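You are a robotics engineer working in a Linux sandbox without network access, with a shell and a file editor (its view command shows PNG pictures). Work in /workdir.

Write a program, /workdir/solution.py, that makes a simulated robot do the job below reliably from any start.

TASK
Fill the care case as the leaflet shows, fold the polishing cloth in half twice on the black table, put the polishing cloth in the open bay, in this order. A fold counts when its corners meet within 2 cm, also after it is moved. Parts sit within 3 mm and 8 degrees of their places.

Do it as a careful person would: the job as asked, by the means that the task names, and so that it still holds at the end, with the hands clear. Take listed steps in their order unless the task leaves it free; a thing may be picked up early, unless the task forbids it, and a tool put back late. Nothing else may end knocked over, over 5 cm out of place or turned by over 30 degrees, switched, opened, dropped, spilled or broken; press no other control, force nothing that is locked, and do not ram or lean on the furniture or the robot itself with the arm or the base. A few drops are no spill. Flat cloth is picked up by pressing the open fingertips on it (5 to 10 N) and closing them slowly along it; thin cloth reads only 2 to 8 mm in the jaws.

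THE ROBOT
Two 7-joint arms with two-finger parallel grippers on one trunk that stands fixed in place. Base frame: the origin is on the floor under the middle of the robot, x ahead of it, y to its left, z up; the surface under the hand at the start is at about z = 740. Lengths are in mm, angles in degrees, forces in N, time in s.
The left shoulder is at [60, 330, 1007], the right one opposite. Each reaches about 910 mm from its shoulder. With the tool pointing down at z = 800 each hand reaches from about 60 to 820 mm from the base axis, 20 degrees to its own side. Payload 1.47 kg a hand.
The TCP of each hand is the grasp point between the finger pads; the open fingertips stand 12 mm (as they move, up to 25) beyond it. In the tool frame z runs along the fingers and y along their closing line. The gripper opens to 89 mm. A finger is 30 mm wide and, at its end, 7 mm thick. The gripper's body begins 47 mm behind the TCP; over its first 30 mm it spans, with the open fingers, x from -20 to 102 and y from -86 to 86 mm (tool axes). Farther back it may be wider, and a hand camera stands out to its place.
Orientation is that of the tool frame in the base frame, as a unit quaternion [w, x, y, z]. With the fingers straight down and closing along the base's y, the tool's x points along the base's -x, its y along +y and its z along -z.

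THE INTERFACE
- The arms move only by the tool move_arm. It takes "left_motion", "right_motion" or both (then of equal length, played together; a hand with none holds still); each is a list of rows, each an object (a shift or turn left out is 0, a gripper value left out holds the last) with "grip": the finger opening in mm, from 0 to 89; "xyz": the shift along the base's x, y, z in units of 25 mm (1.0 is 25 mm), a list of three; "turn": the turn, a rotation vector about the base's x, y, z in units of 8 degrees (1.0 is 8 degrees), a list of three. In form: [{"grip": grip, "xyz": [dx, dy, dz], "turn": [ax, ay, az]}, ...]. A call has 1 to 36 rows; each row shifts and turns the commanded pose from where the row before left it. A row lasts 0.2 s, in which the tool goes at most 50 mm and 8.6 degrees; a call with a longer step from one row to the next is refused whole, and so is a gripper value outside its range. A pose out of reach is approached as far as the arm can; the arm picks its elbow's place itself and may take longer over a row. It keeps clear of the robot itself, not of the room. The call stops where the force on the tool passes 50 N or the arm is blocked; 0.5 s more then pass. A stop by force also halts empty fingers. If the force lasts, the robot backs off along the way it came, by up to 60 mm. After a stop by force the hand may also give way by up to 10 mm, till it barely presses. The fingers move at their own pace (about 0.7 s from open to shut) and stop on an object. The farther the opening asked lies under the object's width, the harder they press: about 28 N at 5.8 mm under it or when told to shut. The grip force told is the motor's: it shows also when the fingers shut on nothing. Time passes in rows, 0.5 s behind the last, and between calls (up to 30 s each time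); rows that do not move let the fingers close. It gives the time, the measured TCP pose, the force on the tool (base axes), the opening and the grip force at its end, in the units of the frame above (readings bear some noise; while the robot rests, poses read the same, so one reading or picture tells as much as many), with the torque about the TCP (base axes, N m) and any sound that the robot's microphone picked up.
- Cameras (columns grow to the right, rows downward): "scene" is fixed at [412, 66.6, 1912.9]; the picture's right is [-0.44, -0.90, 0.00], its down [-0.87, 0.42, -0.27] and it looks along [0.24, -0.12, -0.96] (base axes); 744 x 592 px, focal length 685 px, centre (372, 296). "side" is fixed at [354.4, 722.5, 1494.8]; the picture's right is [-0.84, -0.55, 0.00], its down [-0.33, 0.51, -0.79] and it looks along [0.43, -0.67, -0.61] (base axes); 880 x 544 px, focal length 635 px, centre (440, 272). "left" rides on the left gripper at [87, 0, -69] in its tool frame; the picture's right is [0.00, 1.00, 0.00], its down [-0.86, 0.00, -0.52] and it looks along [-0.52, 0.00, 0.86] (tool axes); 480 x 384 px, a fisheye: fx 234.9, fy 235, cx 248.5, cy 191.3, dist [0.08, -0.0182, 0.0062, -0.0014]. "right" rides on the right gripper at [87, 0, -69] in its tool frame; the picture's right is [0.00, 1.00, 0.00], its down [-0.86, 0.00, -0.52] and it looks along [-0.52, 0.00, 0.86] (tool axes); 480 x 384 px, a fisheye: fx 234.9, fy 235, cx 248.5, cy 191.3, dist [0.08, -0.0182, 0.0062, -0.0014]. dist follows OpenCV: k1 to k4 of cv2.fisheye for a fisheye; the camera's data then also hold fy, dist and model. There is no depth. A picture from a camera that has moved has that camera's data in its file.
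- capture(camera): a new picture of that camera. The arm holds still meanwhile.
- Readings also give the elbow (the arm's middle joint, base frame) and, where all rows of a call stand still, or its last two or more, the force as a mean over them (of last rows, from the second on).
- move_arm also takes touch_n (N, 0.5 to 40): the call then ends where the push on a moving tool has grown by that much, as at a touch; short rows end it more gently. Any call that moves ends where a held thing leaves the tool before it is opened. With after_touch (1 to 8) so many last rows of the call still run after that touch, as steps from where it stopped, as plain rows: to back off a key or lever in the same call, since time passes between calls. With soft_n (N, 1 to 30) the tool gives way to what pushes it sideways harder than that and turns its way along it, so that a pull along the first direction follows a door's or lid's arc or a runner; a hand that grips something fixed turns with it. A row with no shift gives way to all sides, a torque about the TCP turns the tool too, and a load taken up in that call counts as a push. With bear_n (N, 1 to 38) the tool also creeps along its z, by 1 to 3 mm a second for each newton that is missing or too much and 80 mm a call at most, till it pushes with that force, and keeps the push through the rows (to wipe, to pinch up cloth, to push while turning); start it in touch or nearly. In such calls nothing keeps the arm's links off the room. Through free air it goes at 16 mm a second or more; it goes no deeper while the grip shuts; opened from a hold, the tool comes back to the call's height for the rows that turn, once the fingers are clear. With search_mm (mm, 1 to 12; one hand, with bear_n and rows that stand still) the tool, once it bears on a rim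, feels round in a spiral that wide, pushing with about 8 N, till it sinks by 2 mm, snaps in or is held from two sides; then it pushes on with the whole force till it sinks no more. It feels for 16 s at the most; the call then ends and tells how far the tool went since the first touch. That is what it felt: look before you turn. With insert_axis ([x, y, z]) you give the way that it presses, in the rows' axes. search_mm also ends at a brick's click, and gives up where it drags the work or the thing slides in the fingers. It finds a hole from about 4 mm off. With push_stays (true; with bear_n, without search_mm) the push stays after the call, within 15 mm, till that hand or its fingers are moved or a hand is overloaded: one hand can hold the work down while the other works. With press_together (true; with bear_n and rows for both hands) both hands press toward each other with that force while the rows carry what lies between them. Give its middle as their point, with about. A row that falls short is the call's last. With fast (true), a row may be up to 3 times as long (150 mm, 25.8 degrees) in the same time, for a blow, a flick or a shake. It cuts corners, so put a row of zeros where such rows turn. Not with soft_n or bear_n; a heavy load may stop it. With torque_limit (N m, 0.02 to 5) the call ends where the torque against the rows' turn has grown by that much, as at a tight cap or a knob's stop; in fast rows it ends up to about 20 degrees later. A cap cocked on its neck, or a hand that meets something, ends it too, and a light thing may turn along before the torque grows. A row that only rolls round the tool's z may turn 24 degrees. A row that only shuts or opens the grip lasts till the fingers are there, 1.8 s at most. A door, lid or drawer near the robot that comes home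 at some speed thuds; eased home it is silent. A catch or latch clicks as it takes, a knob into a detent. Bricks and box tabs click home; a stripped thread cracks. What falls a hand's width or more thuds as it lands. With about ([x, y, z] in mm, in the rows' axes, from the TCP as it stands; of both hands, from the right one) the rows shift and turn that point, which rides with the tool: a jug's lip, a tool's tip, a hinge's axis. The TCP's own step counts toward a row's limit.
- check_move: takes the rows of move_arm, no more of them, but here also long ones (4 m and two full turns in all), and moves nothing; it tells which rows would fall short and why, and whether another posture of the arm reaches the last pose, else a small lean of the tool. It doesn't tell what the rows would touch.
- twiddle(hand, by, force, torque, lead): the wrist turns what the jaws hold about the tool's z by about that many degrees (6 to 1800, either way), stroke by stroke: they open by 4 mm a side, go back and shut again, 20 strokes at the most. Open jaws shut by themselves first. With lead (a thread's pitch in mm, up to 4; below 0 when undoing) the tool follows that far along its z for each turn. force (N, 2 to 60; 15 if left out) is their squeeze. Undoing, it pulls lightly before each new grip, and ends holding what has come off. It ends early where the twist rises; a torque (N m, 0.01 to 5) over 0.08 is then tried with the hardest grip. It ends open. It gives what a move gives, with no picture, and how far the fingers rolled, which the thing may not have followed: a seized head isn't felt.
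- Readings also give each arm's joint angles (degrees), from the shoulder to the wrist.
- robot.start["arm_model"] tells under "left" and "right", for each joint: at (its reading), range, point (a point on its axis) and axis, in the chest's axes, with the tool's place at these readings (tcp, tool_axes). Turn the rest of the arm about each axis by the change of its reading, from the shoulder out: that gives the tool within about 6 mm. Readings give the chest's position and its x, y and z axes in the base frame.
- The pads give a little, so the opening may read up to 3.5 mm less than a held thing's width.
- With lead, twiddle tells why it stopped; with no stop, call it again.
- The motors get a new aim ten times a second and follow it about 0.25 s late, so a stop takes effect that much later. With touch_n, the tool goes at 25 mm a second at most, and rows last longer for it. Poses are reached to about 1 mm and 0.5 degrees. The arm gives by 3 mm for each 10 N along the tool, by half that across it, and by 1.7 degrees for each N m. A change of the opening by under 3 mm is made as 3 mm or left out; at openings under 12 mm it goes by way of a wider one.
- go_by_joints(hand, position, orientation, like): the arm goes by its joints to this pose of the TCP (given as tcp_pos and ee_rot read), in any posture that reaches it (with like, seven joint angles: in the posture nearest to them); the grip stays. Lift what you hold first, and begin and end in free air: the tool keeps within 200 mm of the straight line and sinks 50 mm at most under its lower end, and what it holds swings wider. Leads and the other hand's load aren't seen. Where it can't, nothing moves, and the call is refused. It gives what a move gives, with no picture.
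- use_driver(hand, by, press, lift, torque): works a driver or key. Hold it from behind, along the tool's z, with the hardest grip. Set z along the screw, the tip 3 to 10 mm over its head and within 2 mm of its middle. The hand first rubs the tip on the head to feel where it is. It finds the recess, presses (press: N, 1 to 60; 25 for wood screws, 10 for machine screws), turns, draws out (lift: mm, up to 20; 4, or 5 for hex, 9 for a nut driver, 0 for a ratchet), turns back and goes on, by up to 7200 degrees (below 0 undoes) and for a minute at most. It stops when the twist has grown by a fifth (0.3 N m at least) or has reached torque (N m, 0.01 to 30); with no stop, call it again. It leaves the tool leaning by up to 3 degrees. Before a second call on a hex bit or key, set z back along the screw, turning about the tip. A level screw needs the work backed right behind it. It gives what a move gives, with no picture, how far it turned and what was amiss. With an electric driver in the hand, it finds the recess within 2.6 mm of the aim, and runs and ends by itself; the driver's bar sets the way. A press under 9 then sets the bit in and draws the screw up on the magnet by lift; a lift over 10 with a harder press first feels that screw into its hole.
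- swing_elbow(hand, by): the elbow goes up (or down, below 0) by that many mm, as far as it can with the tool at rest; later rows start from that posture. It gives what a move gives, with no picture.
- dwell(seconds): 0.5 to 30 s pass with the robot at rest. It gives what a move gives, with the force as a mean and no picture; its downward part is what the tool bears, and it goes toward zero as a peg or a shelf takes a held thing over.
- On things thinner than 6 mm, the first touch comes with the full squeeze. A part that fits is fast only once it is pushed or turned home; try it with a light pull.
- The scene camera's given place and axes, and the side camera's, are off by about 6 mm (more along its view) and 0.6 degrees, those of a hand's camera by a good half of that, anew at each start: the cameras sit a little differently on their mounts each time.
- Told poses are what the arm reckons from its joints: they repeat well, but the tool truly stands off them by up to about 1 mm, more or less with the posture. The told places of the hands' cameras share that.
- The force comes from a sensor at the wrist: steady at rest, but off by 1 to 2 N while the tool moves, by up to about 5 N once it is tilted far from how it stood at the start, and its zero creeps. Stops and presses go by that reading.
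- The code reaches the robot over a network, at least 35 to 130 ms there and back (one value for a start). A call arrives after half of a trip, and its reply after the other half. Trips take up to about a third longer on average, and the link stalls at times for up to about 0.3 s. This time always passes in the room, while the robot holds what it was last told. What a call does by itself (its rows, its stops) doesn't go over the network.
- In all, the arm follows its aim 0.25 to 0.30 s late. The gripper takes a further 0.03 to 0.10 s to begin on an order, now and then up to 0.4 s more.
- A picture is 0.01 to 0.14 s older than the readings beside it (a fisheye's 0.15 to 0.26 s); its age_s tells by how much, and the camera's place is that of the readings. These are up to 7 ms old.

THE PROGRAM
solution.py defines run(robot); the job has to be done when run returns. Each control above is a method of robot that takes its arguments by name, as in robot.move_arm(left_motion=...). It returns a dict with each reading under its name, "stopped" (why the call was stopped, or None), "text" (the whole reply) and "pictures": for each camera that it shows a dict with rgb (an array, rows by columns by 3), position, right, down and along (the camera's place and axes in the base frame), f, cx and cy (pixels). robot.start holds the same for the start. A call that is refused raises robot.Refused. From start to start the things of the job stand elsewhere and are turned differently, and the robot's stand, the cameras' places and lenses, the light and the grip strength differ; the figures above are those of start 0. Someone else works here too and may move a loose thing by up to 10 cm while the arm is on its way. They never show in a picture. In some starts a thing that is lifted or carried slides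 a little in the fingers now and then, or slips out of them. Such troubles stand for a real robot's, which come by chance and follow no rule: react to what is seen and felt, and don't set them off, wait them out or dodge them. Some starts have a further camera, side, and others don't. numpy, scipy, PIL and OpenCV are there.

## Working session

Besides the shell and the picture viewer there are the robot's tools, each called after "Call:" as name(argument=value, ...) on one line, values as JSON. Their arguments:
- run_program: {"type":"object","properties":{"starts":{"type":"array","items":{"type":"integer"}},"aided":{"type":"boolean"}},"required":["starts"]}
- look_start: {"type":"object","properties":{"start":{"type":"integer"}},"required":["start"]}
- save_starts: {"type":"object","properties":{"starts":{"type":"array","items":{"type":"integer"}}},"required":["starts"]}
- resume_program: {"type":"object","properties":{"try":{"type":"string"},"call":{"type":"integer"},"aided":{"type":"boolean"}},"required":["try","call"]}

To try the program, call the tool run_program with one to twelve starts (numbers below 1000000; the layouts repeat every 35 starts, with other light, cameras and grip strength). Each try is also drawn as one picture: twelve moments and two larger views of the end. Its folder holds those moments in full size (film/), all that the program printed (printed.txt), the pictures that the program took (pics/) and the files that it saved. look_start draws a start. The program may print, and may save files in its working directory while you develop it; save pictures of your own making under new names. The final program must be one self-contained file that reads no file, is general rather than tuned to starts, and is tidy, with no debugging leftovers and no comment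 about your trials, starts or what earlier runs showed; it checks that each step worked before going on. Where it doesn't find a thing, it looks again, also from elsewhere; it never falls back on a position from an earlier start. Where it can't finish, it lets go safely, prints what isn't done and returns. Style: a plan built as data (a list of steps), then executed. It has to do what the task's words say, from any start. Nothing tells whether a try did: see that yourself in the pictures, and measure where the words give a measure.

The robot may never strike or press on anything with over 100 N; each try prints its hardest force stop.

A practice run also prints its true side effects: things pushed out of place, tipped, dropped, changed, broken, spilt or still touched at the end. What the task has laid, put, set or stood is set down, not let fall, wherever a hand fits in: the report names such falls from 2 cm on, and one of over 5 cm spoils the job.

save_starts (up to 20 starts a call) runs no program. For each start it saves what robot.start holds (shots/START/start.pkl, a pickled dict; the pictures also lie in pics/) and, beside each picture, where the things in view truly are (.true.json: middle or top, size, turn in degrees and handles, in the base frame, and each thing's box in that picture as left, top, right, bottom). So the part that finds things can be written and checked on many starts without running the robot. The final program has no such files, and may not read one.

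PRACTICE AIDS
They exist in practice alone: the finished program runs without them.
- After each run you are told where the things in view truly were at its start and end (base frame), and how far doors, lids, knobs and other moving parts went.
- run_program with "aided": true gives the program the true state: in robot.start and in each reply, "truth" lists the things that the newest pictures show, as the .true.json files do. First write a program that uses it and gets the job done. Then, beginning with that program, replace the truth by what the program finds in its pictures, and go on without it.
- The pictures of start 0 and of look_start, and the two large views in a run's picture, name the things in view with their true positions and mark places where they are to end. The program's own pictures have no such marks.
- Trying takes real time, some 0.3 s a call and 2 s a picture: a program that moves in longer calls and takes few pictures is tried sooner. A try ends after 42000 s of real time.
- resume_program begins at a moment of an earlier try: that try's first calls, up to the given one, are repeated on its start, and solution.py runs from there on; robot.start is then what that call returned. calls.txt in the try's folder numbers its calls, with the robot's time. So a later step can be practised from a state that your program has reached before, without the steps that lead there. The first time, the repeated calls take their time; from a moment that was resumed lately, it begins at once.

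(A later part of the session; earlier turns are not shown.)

```bash
cd /workdir; cat src/f_cloth.py
```

```text
# ---------------------------------------------------------------- the cloth

CLOTH = np.array([294.5, 315.0])
CLOTH_Z = TABLE_Z + 1.0
CORNER_GAP, CORNER_INSET = 36.0, 36.0
CORNER_YAWS = [(0, 0.0), (1, 180.0), (1, 20.0), (1, -20.0), (4, 90.0), (4, -90.0)]
HANG_Z = 1050.0
OVER_EDGE = False
BACK_UP = False


class Sheet:
    """The cloth's outline in one picture, and its four outermost points from the near left one clockwise."""

    def __init__(self, view, outline):
        self.view, self.outline = view, outline
        box = box_around(outline)[0]
        self.frame = Frame(box.xy, wrap(box.yaw, 90.0))
        self.tips = outline[np.argmax(self.frame.to_local(outline) @ [[-1, 1, 1, -1], [1, 1, -1, -1]], 0)]
        self.sides = np.linalg.norm(self.tips - np.roll(self.tips, -1, 0), axis=1)
        self.cover = area(outline) / CLOTH.prod()
        moments = cv2.moments(outline.astype(np.float32))
        self.centre = np.array([moments["m10"], moments["m01"]]) / moments["m00"]

    def misfit(self, sizes):
        """How far the sides and diagonals are from those of the best fitting one of these rectangles."""
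        diagonals = np.linalg.norm(self.tips[:2] - self.tips[2:], axis=1)
        return min(max(np.abs(self.sides - np.tile(size, 2)).max(), 0.7 * np.abs(diagonals - norm(size)).max())
                   for size in sizes)


class Cloth:
    """Spreads, folds and stows the cloth."""

    def __init__(self, bench):
        self.bench, self.body = bench, bench.body
        self.sheet = None
        self.expected = None
        self.held_at = []
        self.smoothings = []

    @cached_property
    def middle(self):
        """The middle of a free patch of table, left of the case, on which both hands can work the cloth."""
        room = self.bench.room
        first = np.array([room.near + 180.0, max(self.bench.things["case"][:, 1].max() + 235.0, 20.0)])
        places = first + np.array(list(itertools.product(range(0, 80, 10), range(0, 320, 10))))
        patch = Grid([10.0, 0.0], np.array([190.0, 215.0]), 10.0).xy.reshape(-1, 2)
        intrusion = np.maximum(-room.off_leaflet(at(places[:, None] + patch, TABLE_Z)).min(1), 0.0)
        return places[np.argmin(6.0 * intrusion + 0.3 * np.abs(places - [440.0, 0.0]).sum(1))]

    # -- looking

    def survey(self, distance=470.0, level=TABLE_Z + 3.0):
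        """Look at the whole cloth with the right hand's camera."""
        body, room = self.body, self.bench.room
        for attempt in range(4):
            if self.expected is None:
                outline, _ = find_cloth(self.bench.overlook(), room, cell=2.0)
                self.expected = self.middle if outline is None else box_around(outline)[0].xy
            body.park(["left"])
            view = body.look_from("right", body.viewpoint("right", at(self.expected, level), distance + 40.0 * attempt))
            outline, whole = find_cloth(view, room, level)
            self.expected = None if outline is None else box_around(outline)[0].xy
            if whole:
                self.sheet = Sheet(view, outline)
                return self.sheet
        raise Trouble("the cloth is not wholly in view")

    def lies_flat(self):
        return self.survey().misfit([CLOTH, CLOTH[::-1]]) < 9.0

    def lies_halved(self):
        return self.survey(420.0, TABLE_Z + 5.0).misfit([CLOTH / [2, 1] - 3.0, CLOTH[::-1] / [2, 1] - 3.0]) < 12.0

    def lies_lengthwise(self):
        return self.survey(420.0, TABLE_Z + 5.0).misfit([CLOTH / [1, 2] - 3.0, CLOTH[::-1] / [1, 2] - 3.0]) < 13.0

    def lies_quartered(self):
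        return self.survey(300.0, TABLE_Z + 8.0).misfit([CLOTH / 2 - 3.0, CLOTH[::-1] / 2 - 3.0]) < 15.0

    def lies_in_bay(self):
        sheet = self.survey(300.0, FLOOR_Z + 8.0)
        bay = Frame(self.bench.room.case.to_room([0.0, BAY_Y]), self.bench.room.case.yaw)
        return bay.outside(sheet.outline, CASE_HALF[0] - CASE_WALL).max() < 4.0

    # -- handling

    def rub(self, gaps, force, ends=None, hands=None):
        """Bear on the cloth while the opening goes from one gap to the other and the hands go to their ends."""
        aim = self.body.aim
        ends = ends or {h: aim[h] for h in hands}
        count = max(abs(gaps[1] - gaps[0]) / 7.7, *(max(norm(p.pos[:2] - aim[h].pos[:2]) / 10.0,
                                                        abs(p.yaw - aim[h].yaw) / 5.0) for h, p in ends.items()))
        shares = np.append(np.linspace(0.0, 1.0, int(np.clip(np.ceil(count), 2, 28)) + 1), [1.0, 1.0])
        grips = gaps[0] + shares * (gaps[1] - gaps[0])
        self.body.press({h: [aim[h].toward(end.at_height(aim[h].pos[2]), share).raised(tip_length(grip))
                             for share, grip in zip(shares, grips)] for h, end in ends.items()}, grips, force)

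    def pinch(self, poses, gap, force):
        """Press the open fingertips on the cloth, close them along it and lift a little."""
        body = self.body
        self.bench.approach(poses, gap, self.travel_height(poses))
        self.rub((gap, 0.0), force, hands=poses)
        body.move({h: Pose.by_tip(p.tip(gap), p.yaw, p.lean).raised(20.0) for h, p in poses.items()}, speed=60.0, rest=2)
        if not all(self.holds(h) for h in poses):
            raise Trouble("the fingers closed without the cloth")

    def travel_height(self, poses):
        from_afar = any(norm(self.body.aim[h].pos[:2] - p.pos[:2]) > 100.0 for h, p in poses.items())
        return CLEAR_Z if from_afar else TABLE_Z + 60.0

    def holds(self, hand):
        return 0.7 < self.body.gap(hand) < 25.0

    def carry(self, ways, speed, **options):
        """Take the fingertips along ways, each a list of places with the hand's bearing there."""
        return self.body.move({h: [self.body.reaching(h, tip, yaw) for tip, yaw in way] for h, way in ways.items()},
                              speed=speed, **options)

    def carry_both(self, stations, y, yaws, speed, leans=None, **options):
        """Take both hands side by side through stations, each an x, a height and a spacing."""
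        return self.body.move({h: [self.body.reaching(h, [x, y + SIDE[h] * spacing / 2, z], yaws[h],
                                                      lean=leans[h] if leans else np.zeros(2))
                                   for x, z, spacing in stations] for h in HANDS}, speed=speed, **options)

    def let_go(self):
        """Lay down what is held of the cloth on the free patch, and lift the hands off it."""
        body = self.body
        holding = [h for h in HANDS if self.holds(h)]
        tips = {h: body.aim[h].tip() for h in holding}
        if any(tip[2] > TABLE_Z + 45.0 for tip in tips.values()):
            shift = self.middle + [60.0, 0.0] - np.mean(list(tips.values()), 0)[:2]
            self.carry({h: [(at(tip[:2] + shift, z), body.aim[h].yaw) for z in (max(tip[2], 950.0), TABLE_Z + 20.0)]
                        for h, tip in tips.items()}, 160.0)
        if holding:
            body.set_grip(holding, [45.0])
        body.rise(HANDS, CLEAR_Z)
        self.expected, self.smoothings = None, []

    # -- spreading it

    def open_out(self):
        """One round toward a flat cloth: smooth it if little is amiss, else hang it by two corners and lay it anew."""
        if self.smoothings and self.sheet.cover > 0.86:
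            self.smooth(self.smoothings.pop())
            return
        self.smoothings = []
        first, second = self.choose_corners()
        self.body.park(["right"])
        twist = {"left": self.take_corner("left", first)}
        self.expected = self.sheet.centre if second is None else (self.sheet.centre + second.xy) / 2
        if second is None or second.xy[1] > first.xy[1] - 190.0:
            self.draw_aside(twist["left"], first)
        second = self.find_second(second)
        if second is None:
            self.trail(twist["left"])
            second = self.find_second(None)
        if second is None:
            self.set_down(["left"])
            return
        twist["right"] = self.take_corner("right", second)
        self.hang_and_lay(twist)

    def corner_stances(self, hand, corner):
        return self.bench.stances(hand, at(corner.xy - CORNER_INSET * corner.out, CLOTH_Z),
                                  [(rank, bearing(corner.out) + turn) for rank, turn in CORNER_YAWS], CORNER_GAP)

    def worth(self, corner):
        """A corner that was just held is often bunched, so others go first."""
        return (corner.score + 0.02) * (0.3 if any(norm(corner.xy - xy) < 75.0 for xy in self.held_at) else 1.0)

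    def choose_corners(self):
        """The corner for the left hand, and the one that is likely to share a hem with it, if any."""
        sheet = self.sheet
        corners = cloth_corners(sheet.view, sheet.outline)[:6]
        around = len(evenly(sheet.outline))
        choices = []
        for first in corners:
            if next(self.corner_stances("left", first), None) is None:
                continue
            choices.append((0.12 * self.worth(first), first, None))
            for second in corners:
                leads = first.xy[1] + 150.0 * first.score > second.xy[1] + 150.0 * second.score
                if leads and second.score > 0.12 and 60.0 < norm(first.xy - second.xy) < CLOTH.max() + 15.0:
                    neighbours = abs(wrap(first.along - second.along, around)) < CLOTH.max() + 30.0
                    choices.append((self.worth(first) * self.worth(second) * (1.0 if neighbours else 0.4), first, second))
        if not choices:
            raise Trouble("no corner of the cloth is within reach")
        return max(choices, key=lambda choice: choice[0])[1:]

    def take_corner(self, hand, corner):
        """Pinch a corner. Returns the angle from the hand's bearing to the way the corner points."""
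        body = self.body
        for pose in self.corner_stances(hand, corner):
            twist = wrap(bearing(corner.out) - pose.yaw)
            to_side = wrap(SIDE[hand] * 90.0 - bearing(corner.out))
            if (abs(pose.yaw + to_side - body.outward(hand, self.middle + [0.0, SIDE[hand] * 130.0])) < ROLL_RANGE
                    and (hand == "left" or body.apart({"left": body.aim["left"], "right": pose}))):
                self.pinch({hand: pose}, CORNER_GAP, 7.0)
                return twist
        self.held_at.append(corner.xy)
        raise Trouble("no hand fits at the cloth's corner")

    def pointing(self, hand, twist, way, xy):
        """The hand's bearing at which the held corner points this way, as far as the wrist rolls."""
        yaw = self.body.aim[hand].yaw
        side = yaw + wrap(SIDE[hand] * 90.0 - yaw - twist)
        out = self.body.outward(hand, xy)
        return float(np.clip(side + way - SIDE[hand] * 90.0, out - ROLL_RANGE, out + ROLL_RANGE))

    def draw_aside(self, twist, corner):
        """Draw the left hand's corner out to the left, which pulls its neighbours out of the heap."""
        here = self.body.aim["left"]
        end = np.array([self.middle[0] + 50.0, max(corner.xy[1] + 30.0, self.sheet.centre[1] + 150.0)])
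        self.carry({"left": [(here.tip() + [0.0, 0.0, 30.0], here.yaw),
                             (at(end, TABLE_Z + 80.0), self.pointing("left", twist, 65.0, end))]}, 200.0)
        self.expected = end - [40.0, 150.0]

    def trail(self, twist):
        """Let the cloth hang free from the left hand's corner, then lay it out in a train behind it."""
        x, y = self.middle
        yaw = self.pointing("left", twist, 90.0, [x, y])
        here = self.body.aim["left"]
        self.body.park(["right"])
        self.carry({"left": [(here.tip() + [0.0, 0.0, 150.0], here.yaw), ([x, y - 60.0, 1160.0], yaw),
                             ([x, y - 120.0, 1150.0], yaw), ([x, y - 40.0, 1060.0], yaw),
                             ([x, y + 190.0, 810.0], yaw), ([x, y + 290.0, TABLE_Z + 25.0], yaw)]}, 220.0)
        self.expected = np.array([x, y + 50.0])

    def find_second(self, foreseen):
        """With one corner in the left hand, look for a neighbouring one that the right hand can take."""
        body = self.body
        held = body.aim["left"].tip()
        target = np.array([self.expected[0], min(self.expected[1], held[1] - 170.0)])
        view = body.look_from("right", body.viewpoint("right", at(target, TABLE_Z), 380.0))
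        outline, _ = find_cloth(view, self.bench.room)
        if outline is None or not self.holds("left"):
            raise Trouble("the cloth left the fingers")
        self.sheet = Sheet(view, outline)
        corners = [c for c in cloth_corners(view, outline)
                   if c.score > 0.12 and 130.0 < norm(at(c.xy, TABLE_Z) - held) < CLOTH.max() - 10.0
                   and any(body.apart({"left": body.aim["left"], "right": p}) for p in self.corner_stances("right", c))]
        return max(corners, default=None,
                   key=lambda c: self.worth(c) * (2.0 if foreseen and norm(c.xy - foreseen.xy) < 40.0 else 1.0))

    def hang_and_lay(self, twist):
        """Hang the cloth taut from both hands, then lay it by drawing it along the table, its face still up."""
        body = self.body
        x, y = self.middle
        tips = {h: body.aim[h].tip() for h in HANDS}
        line = tips["left"][:2] - tips["right"][:2]
        way = 1.0 if across(line) @ (self.sheet.centre - tips["right"][:2]) > 0.0 else -1.0
        spacing = float(np.clip(norm(line) - 5.0, 185.0, 240.0))
        yaws = {h: body.aim[h].yaw for h in HANDS}
        self.carry({h: [(tips[h] + [0.0, 0.0, 70.0], yaws[h]),
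                        ([x - 90.0 * way, y + SIDE[h] * spacing / 2, HANG_Z + 10.0], yaws[h])] for h in HANDS}, 240.0)
        taut = self.carry_both([(x - 90.0 * way, HANG_Z + 10.0, CLOTH.max() + 70.0)], y, yaws, 25.0, touch_n=2.0)
        if not (taut and all(self.holds(h) for h in HANDS)):
            raise Trouble("a corner left the fingers")
        spacing = norm(body.aim["left"].tip() - body.aim["right"].tip()) - 4.0
        wanted = {h: self.pointing(h, twist[h], SIDE[h] * (90.0 - 45.0 * way), [x, y + SIDE[h] * 130.0]) for h in HANDS}
        for hand in HANDS:
            turned = {h: replace(body.aim[h], yaw=wanted[h] if h == hand else yaws[h]) for h in HANDS}
            yaws[hand] = wanted[hand] if body.apart(turned, 10.0) else yaws[hand]
        slope = ([(-205.0, HANG_Z), (-185.0, 980.0), (35.0, 800.0)] if way > 0 else
                 [(-180.0, HANG_Z), (-120.0, 1000.0), (50.0, 800.0)])
        if BACK_UP:
            self.carry_both([(x + way * s, z, spacing) for s, z in slope + [(120.0, 778.0)]]
                            + [(x + way * 95.0, 746.0, spacing - 30.0), (x + way * 115.0, 746.0, spacing)], y, yaws, 200.0)
        else:
            self.carry_both([(x + way * s, z, spacing) for s, z in slope + [(105.0, 765.0), (120.0, 748.0)]], y, yaws, 200.0)
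        self.set_down(HANDS)
        self.smoothings = [way, way]

    def set_down(self, hands):
        """Spread the pinched ridge again under light pressure, and leave it."""
        body = self.body
        self.held_at = [body.aim[h].tip()[:2] for h in hands]
        body.move({h: body.aim[h].raised(TABLE_Z + 7.0 - body.aim[h].tip()[2]) for h in hands}, speed=80.0)
        self.rub((0.0, CORNER_GAP + 4.0), 4.0, hands=hands)
        body.rise(hands, TABLE_Z + 80.0)
        self.expected = self.middle

    def smooth(self, way):
        """Press on the two corners that were laid last and draw them outward, which takes the slack out."""
        tips = self.sheet.tips
        ends, backs = (tips[[1, 2]], tips[[0, 3]]) if way > 0 else (tips[[0, 3]], tips[[1, 2]])
        poses, pulled = {}, {}
        for hand, tip, other, back in zip(HANDS, ends, ends[::-1], backs):
            spot = at(tip + 20.0 * unit(self.sheet.centre - tip), CLOTH_Z)
            pull = at(30.0 * unit(unit(tip - back) + 0.35 * unit(tip - other)), 0.0)
            pulled[hand] = self.body.reaching(hand, spot + pull + [0.0, 0.0, 25.0], SIDE[hand] * 60.0).raised(-25.0)
            poses[hand] = pulled[hand].shifted(-pull)
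        if min(self.bench.clearance(p, 0.0) for p in pulled.values()) < 3.0:
            self.smoothings = []
            return
        self.bench.approach(poses, 0.0)
        self.rub((0.0, 0.0), 3.0, pulled)
        self.body.rise(HANDS, TABLE_Z + 60.0)

    # -- folding it

    def fold(self):
        """Pinch the cloth's cross line at both ends, lift it so that the halves hang together, and lay it away."""
        body = self.body
        tips, depth = self.sheet.tips, self.sheet.sides[[0, 2]].mean()
        depth = CLOTH[np.argmin(np.abs(CLOTH - depth - 2.0))]
        line = tips[:2].mean(0) - tips[2:].mean(0)
        spacing, gap = max(norm(line) - 32.0, 124.0), 0.247 * depth
        options = [self.bench.stances(h, at(tips.mean(0) + SIDE[h] * unit(line) * spacing / 2, CLOTH_Z),
                                      [(0, bearing(line)), (0, bearing(-line))], gap) for h in HANDS]
        pairs = sorted(itertools.product(*(itertools.islice(o, 20) for o in options)),
                       key=lambda pair: sum(norm(p.lean) ** 2 for p in pair))
        poses = next((dict(zip(HANDS, p)) for p in pairs if body.apart(dict(zip(HANDS, p)), gap)), None)
        if poses is None:
            raise Trouble("the hands do not fit at the cloth's cross line")
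        self.pinch(poses, gap, 10.0)
        x, y = self.middle
        leg, end = depth / 2 - 30.0, x + 70.0
        yaws = {h: poses[h].yaw + 90.0 - bearing(line) for h in HANDS}
        leans = {h: poses[h].lean for h in HANDS}
        edge = self.bench.room.near - 40.0
        over_edge = OVER_EDGE and all(body.spans(h, Pose.by_tip([edge, y + SIDE[h] * spacing / 2, 780.0], 0.0)) for h in HANDS)
        if over_edge:
            slope = [(edge, leg + 25.0), (edge, 45.0), (edge + 60.0, 24.0), (end - 40.0, 15.0), (end, 12.0)]
        else:
            slope = [(end + s, z) for s, z in ((-215.0, leg + 25.0), (-200.0, leg + 2.0), (-155.0, leg - 12.0),
                                               (-110.0, leg - 42.0), (-60.0, leg - 85.0), (-15.0, 14.0), (0.0, 12.0))]
        body.move({h: body.lifted(h, body.aim[h], leg + 5.0) for h in HANDS}, speed=120.0)
        self.carry_both([(slope[0][0], TABLE_Z + slope[0][1], spacing)], y, yaws, 120.0, leans, rest=2)
        self.carry_both([(s, TABLE_Z + z, spacing) for s, z in slope[1:]], y, yaws, 120.0, leans)
        body.set_grip(HANDS, [26.0])
        self.carry_both([(end + s, TABLE_Z + z, spacing) for s, z in ((18.0, 22.0), (48.0, 24.0), (55.0, 80.0))], y, yaws, 120.0, leans)
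        self.expected = np.array([end - 40.0, y])

    def turn(self):
        """Press on the middle of the halved cloth and turn it on the table, its folded edge to the left."""
        sheet = self.sheet
        lengthwise = sheet.sides[0] > sheet.sides[1]
        turn = 90.0 * (not lengthwise) - sheet.frame.yaw
        start = next(self.bench.stances("right", at(sheet.tips.mean(0), CLOTH_Z), [(0, 90.0 - turn)], OPEN), None)
        end = next(self.bench.stances("right", at(self.middle + [10.0, 0.0], CLOTH_Z), [(0, 90.0)], OPEN), None)
        if start is None or end is None:
            raise Trouble("the halved cloth is out of reach")
        self.bench.approach({"right": start}, OPEN)
        self.rub((OPEN, OPEN), 4.0, {"right": end})
        self.body.rise(["right"], TABLE_Z + 60.0)
        self.expected = self.middle

    def stow(self):
        """Pinch the folded cloth near its fold, draw it over the case's wall into the bay and spread it there."""
        body, case, tips = self.body, self.bench.room.case, self.sheet.tips
        forward = unit(tips[[1, 2]].mean(0) - tips[[0, 3]].mean(0))
        gap, from_fold, aside = 88.0, 54.0, 15.0
        spot = tips[[1, 2]].mean(0) - from_fold * forward - aside * across(forward)
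        last = self.sheet.sides[[0, 2]].mean() / 2 - from_fold + 6.0
        options = []
        for side in (90.0, -90.0):
            take = next(self.bench.stances("right", at(spot, CLOTH_Z), [(0, bearing(forward) + side)], gap), None)
            for turn in (0.0, 90.0, 180.0) if take else ():
                way = heading(case.yaw + turn)
                centre = case.to_room([0.0, BAY_Y]) - aside * across(way)
                leave = next(self.bench.stances("right", at(centre + last * way, FLOOR_Z + 1.0),
                                                [(0, bearing(way) + side)], gap), None)
                if leave:
                    options.append((norm(leave.lean) + norm(take.lean) + abs(leave.yaw - take.yaw) / 60.0, take, leave, way))
        if not options:
            raise Trouble("the hand does not fit into the bay")
        _, take, leave, way = min(options, key=lambda option: option[0])
        self.pinch({"right": take}, gap, 12.0)
        ridge = leave.tip(gap)[:2] - way * (gap / 2 - 3.0)
        slope = [(-150.0, 925.0), (-135.0, RIM_Z + 22.0), (-55.0, RIM_Z + 14.0), (-18.0, FLOOR_Z + 24.0)]
        self.carry({"right": [(at(take.tip(gap), 925.0), take.yaw), (at(ridge + slope[0][0] * way, 925.0), leave.yaw)]}, 160.0)
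        down = Pose.by_tip(at(ridge, leave.tip(gap)[2] + 11.0), leave.yaw, leave.lean)
        body.move({"right": [body.reaching("right", at(ridge + s * way, z), leave.yaw) for s, z in slope[1:]] + [down]},
                  speed=100.0)
        if not self.holds("right"):
            raise Trouble("the cloth left the fingers")
        self.rub((0.0, gap), 6.0, {"right": leave})
        body.rise(["right"], CLEAR_Z)
        self.expected = case.to_room([0.0, BAY_Y])
```

```bash
cd /workdir; cat src/c_sight.py; cat src/d_bench.py
```

```text
# ---------------------------------------------------------------- seeing the room

TABLE_Z, FLOOR_Z, INSERT_Z, RIM_Z = 740.0, 748.0, 766.0, 780.0
CASE_HALF = np.array([108.0, 166.0])
CASE_WALL, DIVIDER_Y, BAY_Y = 8.0, 40.0, -61.0
LEAFLET_HEIGHT, LEAFLET_DEPTH = 265.0, 195.0


@dataclass(frozen=True)
class Frame:
    """A place on the table and the bearing of its own x axis."""
    xy: np.ndarray
    yaw: float

    @property
    def axes(self):
        return np.array([heading(self.yaw), heading(self.yaw + 90.0)])

    def to_room(self, local):
        local = np.asarray(local, float)
        return np.concatenate([self.xy + local[..., :2] @ self.axes, local[..., 2:]], -1)

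    def to_local(self, points):
        points = np.asarray(points, float)
        return np.concatenate([(points[..., :2] - self.xy) @ self.axes.T, points[..., 2:]], -1)

    def outside(self, points, half):
        """How far points lie outside a rectangle about this frame; below zero inside it."""
        beyond = np.abs(self.to_local(points)[..., :2]) - half
        return np.linalg.norm(np.maximum(beyond, 0.0), axis=-1) + np.minimum(beyond.max(-1), 0.0)


@dataclass
class Room:
    """The table's edges, the foot line of the standing leaflet, and the case."""
    near: float
    right: float
    left: float
    leaflet: Frame = None
    leaflet_half: float = 0.0
    case: Frame = None

    def inside(self, xy):
        """How far points are from the nearest of the table's near and side edges."""
        return np.minimum(xy[..., 0] - self.near, np.minimum(xy[..., 1] - self.right, self.left - xy[..., 1]))

    def off_leaflet(self, points):
        """How far points are from the leaflet, whose face leans back from its foot."""
        if self.leaflet is None:
            return np.full(points.shape[:-1], 999.0)
        deep, side, z = np.moveaxis(self.leaflet.to_local(points), -1, 0)
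        front = (z - TABLE_Z) * LEAFLET_DEPTH / 2 / LEAFLET_HEIGHT - deep
        return np.max([front, np.abs(side) - self.leaflet_half, z - TABLE_Z - LEAFLET_HEIGHT], 0)

    def free(self, xy, margin=0.0):
        """Where the bare table top is."""
        return ((self.inside(xy) > margin) & (self.case.outside(xy, CASE_HALF) > margin)
                & (self.off_leaflet(at(xy, TABLE_Z)) > margin))


def tinted(view):
    """The picture in multiples of the table's colour, which takes out the light and the camera's cast."""
    colours = view.sample(at(Grid([620.0, 0.0], np.array([300.0, 640.0]), 8.0).xy, TABLE_Z)).reshape(-1, 3)
    dull = (colours[:, 1] > 20) & (colours[:, 1] < 110) & (colours[:, 0] < 1.3 * colours[:, 1])
    table = np.median(colours[dull], 0) if dull.sum() > 50 else [54.0, 49.0, 42.0]
    return (view.rgb / table).astype(np.float32)


def colour_masks(colours):
    red, green, blue = np.moveaxis(cv2.GaussianBlur(colours, (0, 0), 0.8) + 0.02, -1, 0)
    ruddy, warm = red / green, green / blue
    return {"table": (green > 0.45) & (green < 1.6) & (ruddy < 1.15) & (warm < 1.2),
            "paper": (green > 1.9) & (ruddy < 1.18) & (warm < 1.3),
            "wood": (green > 0.8) & (ruddy > 1.18) & (ruddy < 1.56) & (warm > 1.3),
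            "insert": (red > 0.6) & (ruddy > 1.5) & (warm < 1.35),
            "cloth": (red > 1.0) & (ruddy > 1.56) & (warm > 1.45)}


def disc(radius):
    return cv2.getStructuringElement(cv2.MORPH_ELLIPSE, (2 * int(radius) + 1,) * 2)


def outlines(mask, grid, close=0.0, trim=0.0):
    """The outer outlines of a mask's patches in the room, counterclockwise and largest first."""
    mask = cv2.morphologyEx(mask.astype(np.uint8), cv2.MORPH_CLOSE, disc(close / grid.cell))
    mask = cv2.morphologyEx(mask, cv2.MORPH_OPEN, disc(trim / grid.cell))
    found = cv2.findContours(mask, cv2.RETR_EXTERNAL, cv2.CHAIN_APPROX_NONE)[0]
    return [grid.place(c[:, 0]) for c in sorted(found, key=cv2.contourArea, reverse=True)]


def area(outline):
    return cv2.contourArea(outline.astype(np.float32))


def box_around(outline):
    """The smallest rectangle around an outline, as a frame and its half sizes."""
    centre, size, yaw = cv2.minAreaRect(outline.astype(np.float32))
    return Frame(np.array(centre), yaw), np.array(size) / 2


def find_room(view):
    """The table and the leaflet, as seen by a camera that overlooks them."""
    grid = Grid([600.0, 0.0], np.array([520.0, 840.0]), 4.0)
    masks = colour_masks(view.sample(at(grid.xy, TABLE_Z), tinted(view)))
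    steps = (masks["table"][:-4] & masks["wood"][4:]).sum(1) * (grid.xy[2:-2, 0, 0] < 560.0)
    near = grid.xy[np.argmax(ndimage.uniform_filter1d(steps, 3)) + 2, 0, 0]
    tops = outlines(masks["table"] & (grid.xy[..., 0] > near), grid, close=8.0, trim=12.0)
    if steps.max() * grid.cell < 300.0 or not tops:
        raise Trouble("the table's edge is not in view")
    sides = np.concatenate([top[:, 1] for top in tops if area(top) >= 0.1 * area(tops[0])])
    room = Room(near, sides.min(), sides.max())
    for sheet in outlines(masks["paper"] & (grid.xy[..., 0] > near + 300.0), grid, close=16.0, trim=12.0)[:3]:
        hull = cv2.convexHull(sheet.astype(np.float32))
        ring = cv2.approxPolyDP(hull, 8.0, True)[:, 0].astype(float)
        feet = [(a, b) for a, b in zip(ring, np.roll(ring, -1, 0))
                if 330.0 < norm(b - a) < 470.0 and abs(wrap(bearing(b - a) + 90.0)) < 30.0]
        if feet:
            a, b = feet[0]
            room.leaflet, room.leaflet_half = Frame((a + b) / 2, bearing(b - a) + 90.0), norm(b - a) / 2 + 10.0
            break
    return room


def find_case(view, room):
    """Roughly where the case is; its y axis points from the open bay to the red insert."""
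    grid = Grid([room.near + 330.0, 0.0], np.array([330.0, 800.0]), 3.0)
    masks = colour_masks(view.sample(at(grid.xy, RIM_Z), tinted(view)))
    on_table = (room.inside(grid.xy) > 20.0) & (room.off_leaflet(at(grid.xy, TABLE_Z)) > -20.0)
    for outline in outlines((masks["wood"] | masks["insert"]) & on_table, grid, close=6.0, trim=9.0)[:3]:
        frame, half = box_around(outline)
        frame = Frame(frame.xy, frame.yaw + 90.0 * (half[0] > half[1]))
        insert = frame.to_local(grid.xy[masks["insert"] & (frame.outside(grid.xy, CASE_HALF) < 0.0)])
        if np.abs(np.sort(half) - CASE_HALF).max() < 16.0 and len(insert) > 300:
            return Frame(frame.xy, wrap(frame.yaw + 180.0 * (np.median(insert[:, 1]) < 0.0)))
    return None


def edge_pixels(view, image, points, normals, reach):
    """Along each normal, the pixel where the image rises most steeply, and how steeply."""
    offsets = np.linspace(-1.3 * reach, 1.3 * reach, 41)
    probes = points[:, None] + normals[:, None] * offsets[:, None]
    slopes = ndimage.gaussian_filter1d(view.sample(probes, image), 0.5 / (offsets[1] - offsets[0]) + 0.5, order=1)
    best = np.argmax(slopes[:, 4:-4], 1) + 4
    rows = np.arange(len(points))
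    return view.project(probes[rows, best]), slopes[rows, best] / (offsets[1] - offsets[0])


def case_edges(pockets):
    """Points on the edges of the rim and of these pockets, with normals toward the wood or the insert."""
    ways = [heading(a) for a in range(0, 360, 90)]
    edges = []

    def straight(centre, half, z, inward, kind, sides=ways):
        for way in sides:
            for share in np.linspace(-0.85, 0.85, 12):
                xy = centre + half * (way + share * across(way))
                edges.append([*xy, z, *(-way if inward else way), 0.0, kind])

    inner = CASE_HALF - CASE_WALL
    low = DIVIDER_Y + CASE_WALL / 2
    straight(np.zeros(2), CASE_HALF - 0.4, RIM_Z, True, 0)
    straight(np.array([0.0, (inner[1] + low) / 2]), np.array([inner[0], (inner[1] - low) / 2]) - 0.2, RIM_Z, False, 0)
    for centre, half, is_round in pockets:
        if is_round:
            edges += [[*(centre + half * heading(a)), INSERT_Z, *heading(a), 0.0, 1] for a in range(0, 360, 15)]
        else:
            straight(centre, half, INSERT_Z, False, 1)
    edges = np.array(edges)
    return edges[:, :3], edges[:, 3:6], edges[:, 6] > 0


def slide_to_insert(view, case):
    """The case's frame, shifted to where its red insert shows in a near picture."""
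    grid = Grid([0.0, 100.0], np.array([170.0, 130.0]), 2.0)
    red = colour_masks(view.sample(case.to_room(at(grid.xy, INSERT_Z + 6.0)), tinted(view)))["insert"]
    cover = cv2.boxFilter(red.astype(np.float32), -1, (57, 99), borderType=cv2.BORDER_CONSTANT)
    best = grid.xy[cover >= 0.99 * cover.max()].mean(0)
    return Frame(case.to_room(best - [0.0, 101.0]), case.yaw)


def fit_case(views, case, pockets, calibrate=False):
    """Fit the case's edges in hand pictures. Returns its frame, the camera's true mounting and the share seen."""
    points, normals, on_insert = case_edges(pockets)
    pictures = [tinted(view) for view in views]
    looseness = np.array([3.0] * 3 + [0.35] * 3) * (1.0 if calibrate else 1e-3)

    def placed(state):
        frame = Frame(state[:2], state[2])
        return frame.to_room(points), at(normals[:, :2] @ frame.axes, 0.0)

    def misses(state, seen, spread):
        spots, ways = placed(state)
        off = np.concatenate([((view.remounted(state[3:]).on_level(pixels, spots[:, 2:]) - spots) * ways).sum(1)[clear]
                              for view, (pixels, clear) in zip(views, seen)])
        return np.concatenate([np.arctan(off / spread / 2.0) * 2.0 * spread, state[3:] / looseness])

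    state = np.concatenate([case.xy, [case.yaw], np.zeros(6)])
    for reach in (10.0, 7.0, 4.0, 2.0, 2.0):
        seen = []
        for view, colours in zip(views, pictures):
            wood, red = (edge_pixels(view.remounted(state[3:]), image, *placed(state), reach)
                         for image in (colours[..., 1].copy(), colours[..., 0] - colours[..., 1]))
            seen.append((np.where(on_insert[:, None], red[0], wood[0]), np.where(on_insert, red[1] > 0.04, wood[1] > 0.1)))
        fit = least_squares(misses, state, args=(seen, reach / 5.0))
        state = fit.x
    return Frame(state[:2], state[2]), state[3:], np.sum(np.abs(fit.fun[:-6]) < 0.6) / len(points) / len(views)


def find_cloth(view, room, level=TABLE_Z + 3.0, cell=1.0):
    """The outline of the cloth, and whether all of it is in the picture."""
    grid = Grid([room.near + 300.0, (room.left + room.right) / 2], np.array([340.0, 660.0]), cell)
    colours = view.sample(at(grid.xy, level), tinted(view))
    on_table = room.inside(grid.xy) > 4.0
    patches = outlines(colour_masks(colours)["cloth"] & on_table, grid, close=3.0, trim=2.0)
    if not patches or area(patches[0]) < 4000.0:
        return None, False
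    surely = np.zeros(grid.shape, np.uint8)
    cv2.fillPoly(surely, [np.round(grid.pixel(patches[0])).astype(np.int32)], 1)
    redness = colours[..., 0] - colours[..., 2]
    reach = disc(3.0 / cell + 1)
    fringe = (cv2.dilate(surely, reach) > 0) & (redness > np.maximum(0.5 * cv2.dilate(redness, reach), 0.4))
    outline = outlines(fringe | (cv2.erode(surely, reach) > 0), grid, close=2.0)[0]
    return outline, bool(view.shows(at(outline, level)).all())


@dataclass(frozen=True)
class Corner:
    """A point of the cloth's outline, the way it points, and how much it looks like one of the cloth's own corners."""
    xy: np.ndarray
    out: np.ndarray
    score: float
    along: int


def evenly(outline):
    """The outline, smoothed, with a point on each millimetre."""
    ring = ndimage.gaussian_filter1d(outline, 1.5, axis=0, mode="wrap")
    ring = np.vstack([ring, ring[:1]])
    gone = np.concatenate([[0.0], np.cumsum(np.linalg.norm(np.diff(ring, axis=0), axis=1))])
    return np.stack([np.interp(np.arange(gone[-1]), gone, ring[:, k]) for k in (0, 1)], -1)


def fitted_line(points):
    middle = points.mean(0)
    way = np.linalg.svd(points - middle, full_matrices=False)[2][0]
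    return middle, way * np.sign(way @ (points[-1] - points[0]))


def cloth_corners(view, outline):
    """The outline's points; an own corner is square and sharp, has straight edges and lies in one even layer."""
    ring = evenly(outline)
    shade = np.log(cv2.GaussianBlur(tinted(view)[..., :2].sum(-1), (0, 0), 0.7) + 0.1)
    back, on = ring - np.roll(ring, 14, 0), np.roll(ring, -14, 0) - ring
    bend = np.degrees(np.arctan2(back[:, 0] * on[:, 1] - back[:, 1] * on[:, 0], (back * on).sum(1)))
    corners = []
    for i in np.flatnonzero((bend == ndimage.maximum_filter1d(bend, 25, mode="wrap")) & (bend > 30.0)):
        sides = [np.take(ring, i + way * np.arange(5, 330), 0, mode="wrap") for way in (-1, 1)]
        lines = [fitted_line(side[:26]) for side in sides]
        angle = np.degrees(np.arccos(np.clip(lines[0][1] @ lines[1][1], -1.0, 1.0)))
        if not 20.0 < angle < 150.0:
            continue
        strays = [np.abs((side - p) @ across(way)) > 2.0 + 0.08 * np.arange(len(side)) for side, (p, way) in zip(sides, lines)]
        runs = tuple(5.0 + np.argmax(np.append(stray, True)) for stray in strays)
        tip = np.linalg.solve([across(way) for _, way in lines], [p @ across(way) for p, way in lines])
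        wedge = tip + np.stack(np.meshgrid(*[np.arange(5.0, 50.0, 2.0)] * 2), -1) @ np.array([way for _, way in lines])
        within = np.add.outer(*[np.arange(5.0, 50.0, 2.0)] * 2) < 62.0
        shades = view.sample(at(wedge, TABLE_Z + 3.0), shade)[within]
        blunt, uneven = norm(tip - ring[i]), np.subtract(*np.percentile(shades, [97, 3]))
        score = (max(np.exp(-((angle - 90.0) / 25.0) ** 2), 0.35 * (angle < 90.0)) * np.prod(np.minimum(runs, 80.0) / 80.0) ** 0.6
                 * np.exp(-max(blunt - 3.5, 0.0) / 4.0) * np.exp(-max(uneven - 0.1, 0.0) / 0.35))
        corners.append(Corner(ring[i] + unit(tip - ring[i]) * min(blunt, 2.0), -unit(lines[0][1] + lines[1][1]), score, i))
    return sorted((c for c in corners if view.shows(at(c.xy, TABLE_Z))), key=lambda corner: -corner.score)


# ---------------------------------------------------------------- the work place

POCKETS = [(np.array([x, y]), np.array([r, r]), True) for x, y, r in
           [[-70, 130, 17.6], [0, 130, 21.6], [70, 130, 19.6], [-79.8, 66.2, 11.6], [78, 66.2, 14.5]]] + [
    (np.array([0, 66.2]), np.array([40.6, 13.6]), False)]
INSERT_MIDDLE = np.array([0.0, 100.0, INSERT_Z])
CLEAR_Z = 865.0


def rim_points(case):
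    """Points on the case's walls and on the divider."""
    lengthwise = [(x, y) for x in (-104.0, 104.0) for y in np.linspace(-162.0, 162.0, 55)]
    crosswise = [(x, y) for y in (-162.0, DIVIDER_Y, 162.0) for x in np.linspace(-104.0, 104.0, 36)]
    return case.to_room(np.concatenate([at(lengthwise + crosswise, z) for z in (RIM_Z - 2.0, RIM_Z - 18.0)]))


class Bench:
    """The robot at the table: what it knows of the room, and ways for the hands that keep clear of it."""

    def __init__(self, robot):
        self.body = Body(robot)
        self.room = None
        self.things = {}

    def overlook(self):
        self.body.park()
        return self.body.look("scene")

    def find_case(self):
        """Find the case, and with it how the right hand's camera truly sits on its mount."""
        body = self.body
        view = self.overlook()
        room = find_room(view)
        room.case = rough = find_case(view, room)
        if rough is None:
            raise Trouble("the case is not in view")
        body.mount["right"] = np.zeros(6)
        target = rough.to_room(INSERT_MIDDLE)
        views = [body.look_from("right", body.viewpoint("right", target, 270.0))]
        near = slide_to_insert(views[0], rough)
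        target = near.to_room(INSERT_MIDDLE)
        for turn, distance in ((100.0, 240.0), (0.0, 215.0), (-100.0, 240.0)):
            views.append(body.look_from("right", body.viewpoint("right", target, distance,
                                                                body.outward("right", target) + turn)))
        case, mount, seen = fit_case(views, near, POCKETS, calibrate=True)
        if seen < 0.45:
            raise Trouble("the case's edges do not fit its pictures")
        shift = case.xy - rough.xy
        room.near += shift[0]
        room.leaflet = room.leaflet and Frame(room.leaflet.xy + shift, room.leaflet.yaw)
        room.case, body.mount["right"], self.room = case, mount, room
        self.things["case"] = rim_points(case)

    def clearance(self, pose, gap, but=()):
        """How near a hand at this pose comes to the leaflet or to any thing on the table."""
        points = np.concatenate([p for name, p in self.things.items() if name not in but])
        return min(hand_clearance(pose, gap, points), self.room.off_leaflet(hand_points(pose, gap)).min() - 15.0)

    def stances(self, hand, tip, yaws, gap, most_lean=30):
        """The poses that set both fingertips down about a place, the least awkward first.

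        The hand leans only about its closing line, so that both fingers stay equally low.
        """
        out = self.body.outward(hand, tip)
        choices = sorted((rank * 4.0 + abs(lean) + abs(wrap(yaw - out)) / 40.0, out + wrap(yaw - out), lean)
                         for rank, yaw in yaws for lean in range(-most_lean, most_lean + 1, 3))
        for _, yaw, lean in choices:
            pose = Pose.by_tip(tip, yaw, lean * heading(yaw), gap).raised(15.0 * np.sin(np.radians(abs(lean))))
            if (self.body.reaches(hand, pose) and self.body.spans(hand, pose.raised(25.0))
                    and self.clearance(pose, gap) > 6.0):
                yield pose

    def approach(self, poses, gap, height=CLEAR_Z):
        """Bring the hands over these poses at a safe height, then straight down to just above them."""
        body = self.body
        body.rise(poses, height)
        body.move({h: [body.lifted(h, p, height - p.tip()[2]), p.raised(25.0)] for h, p in poses.items()}, grip=gap)
        body.move({h: p.raised(4.0) for h, p in poses.items()}, speed=80.0)
```

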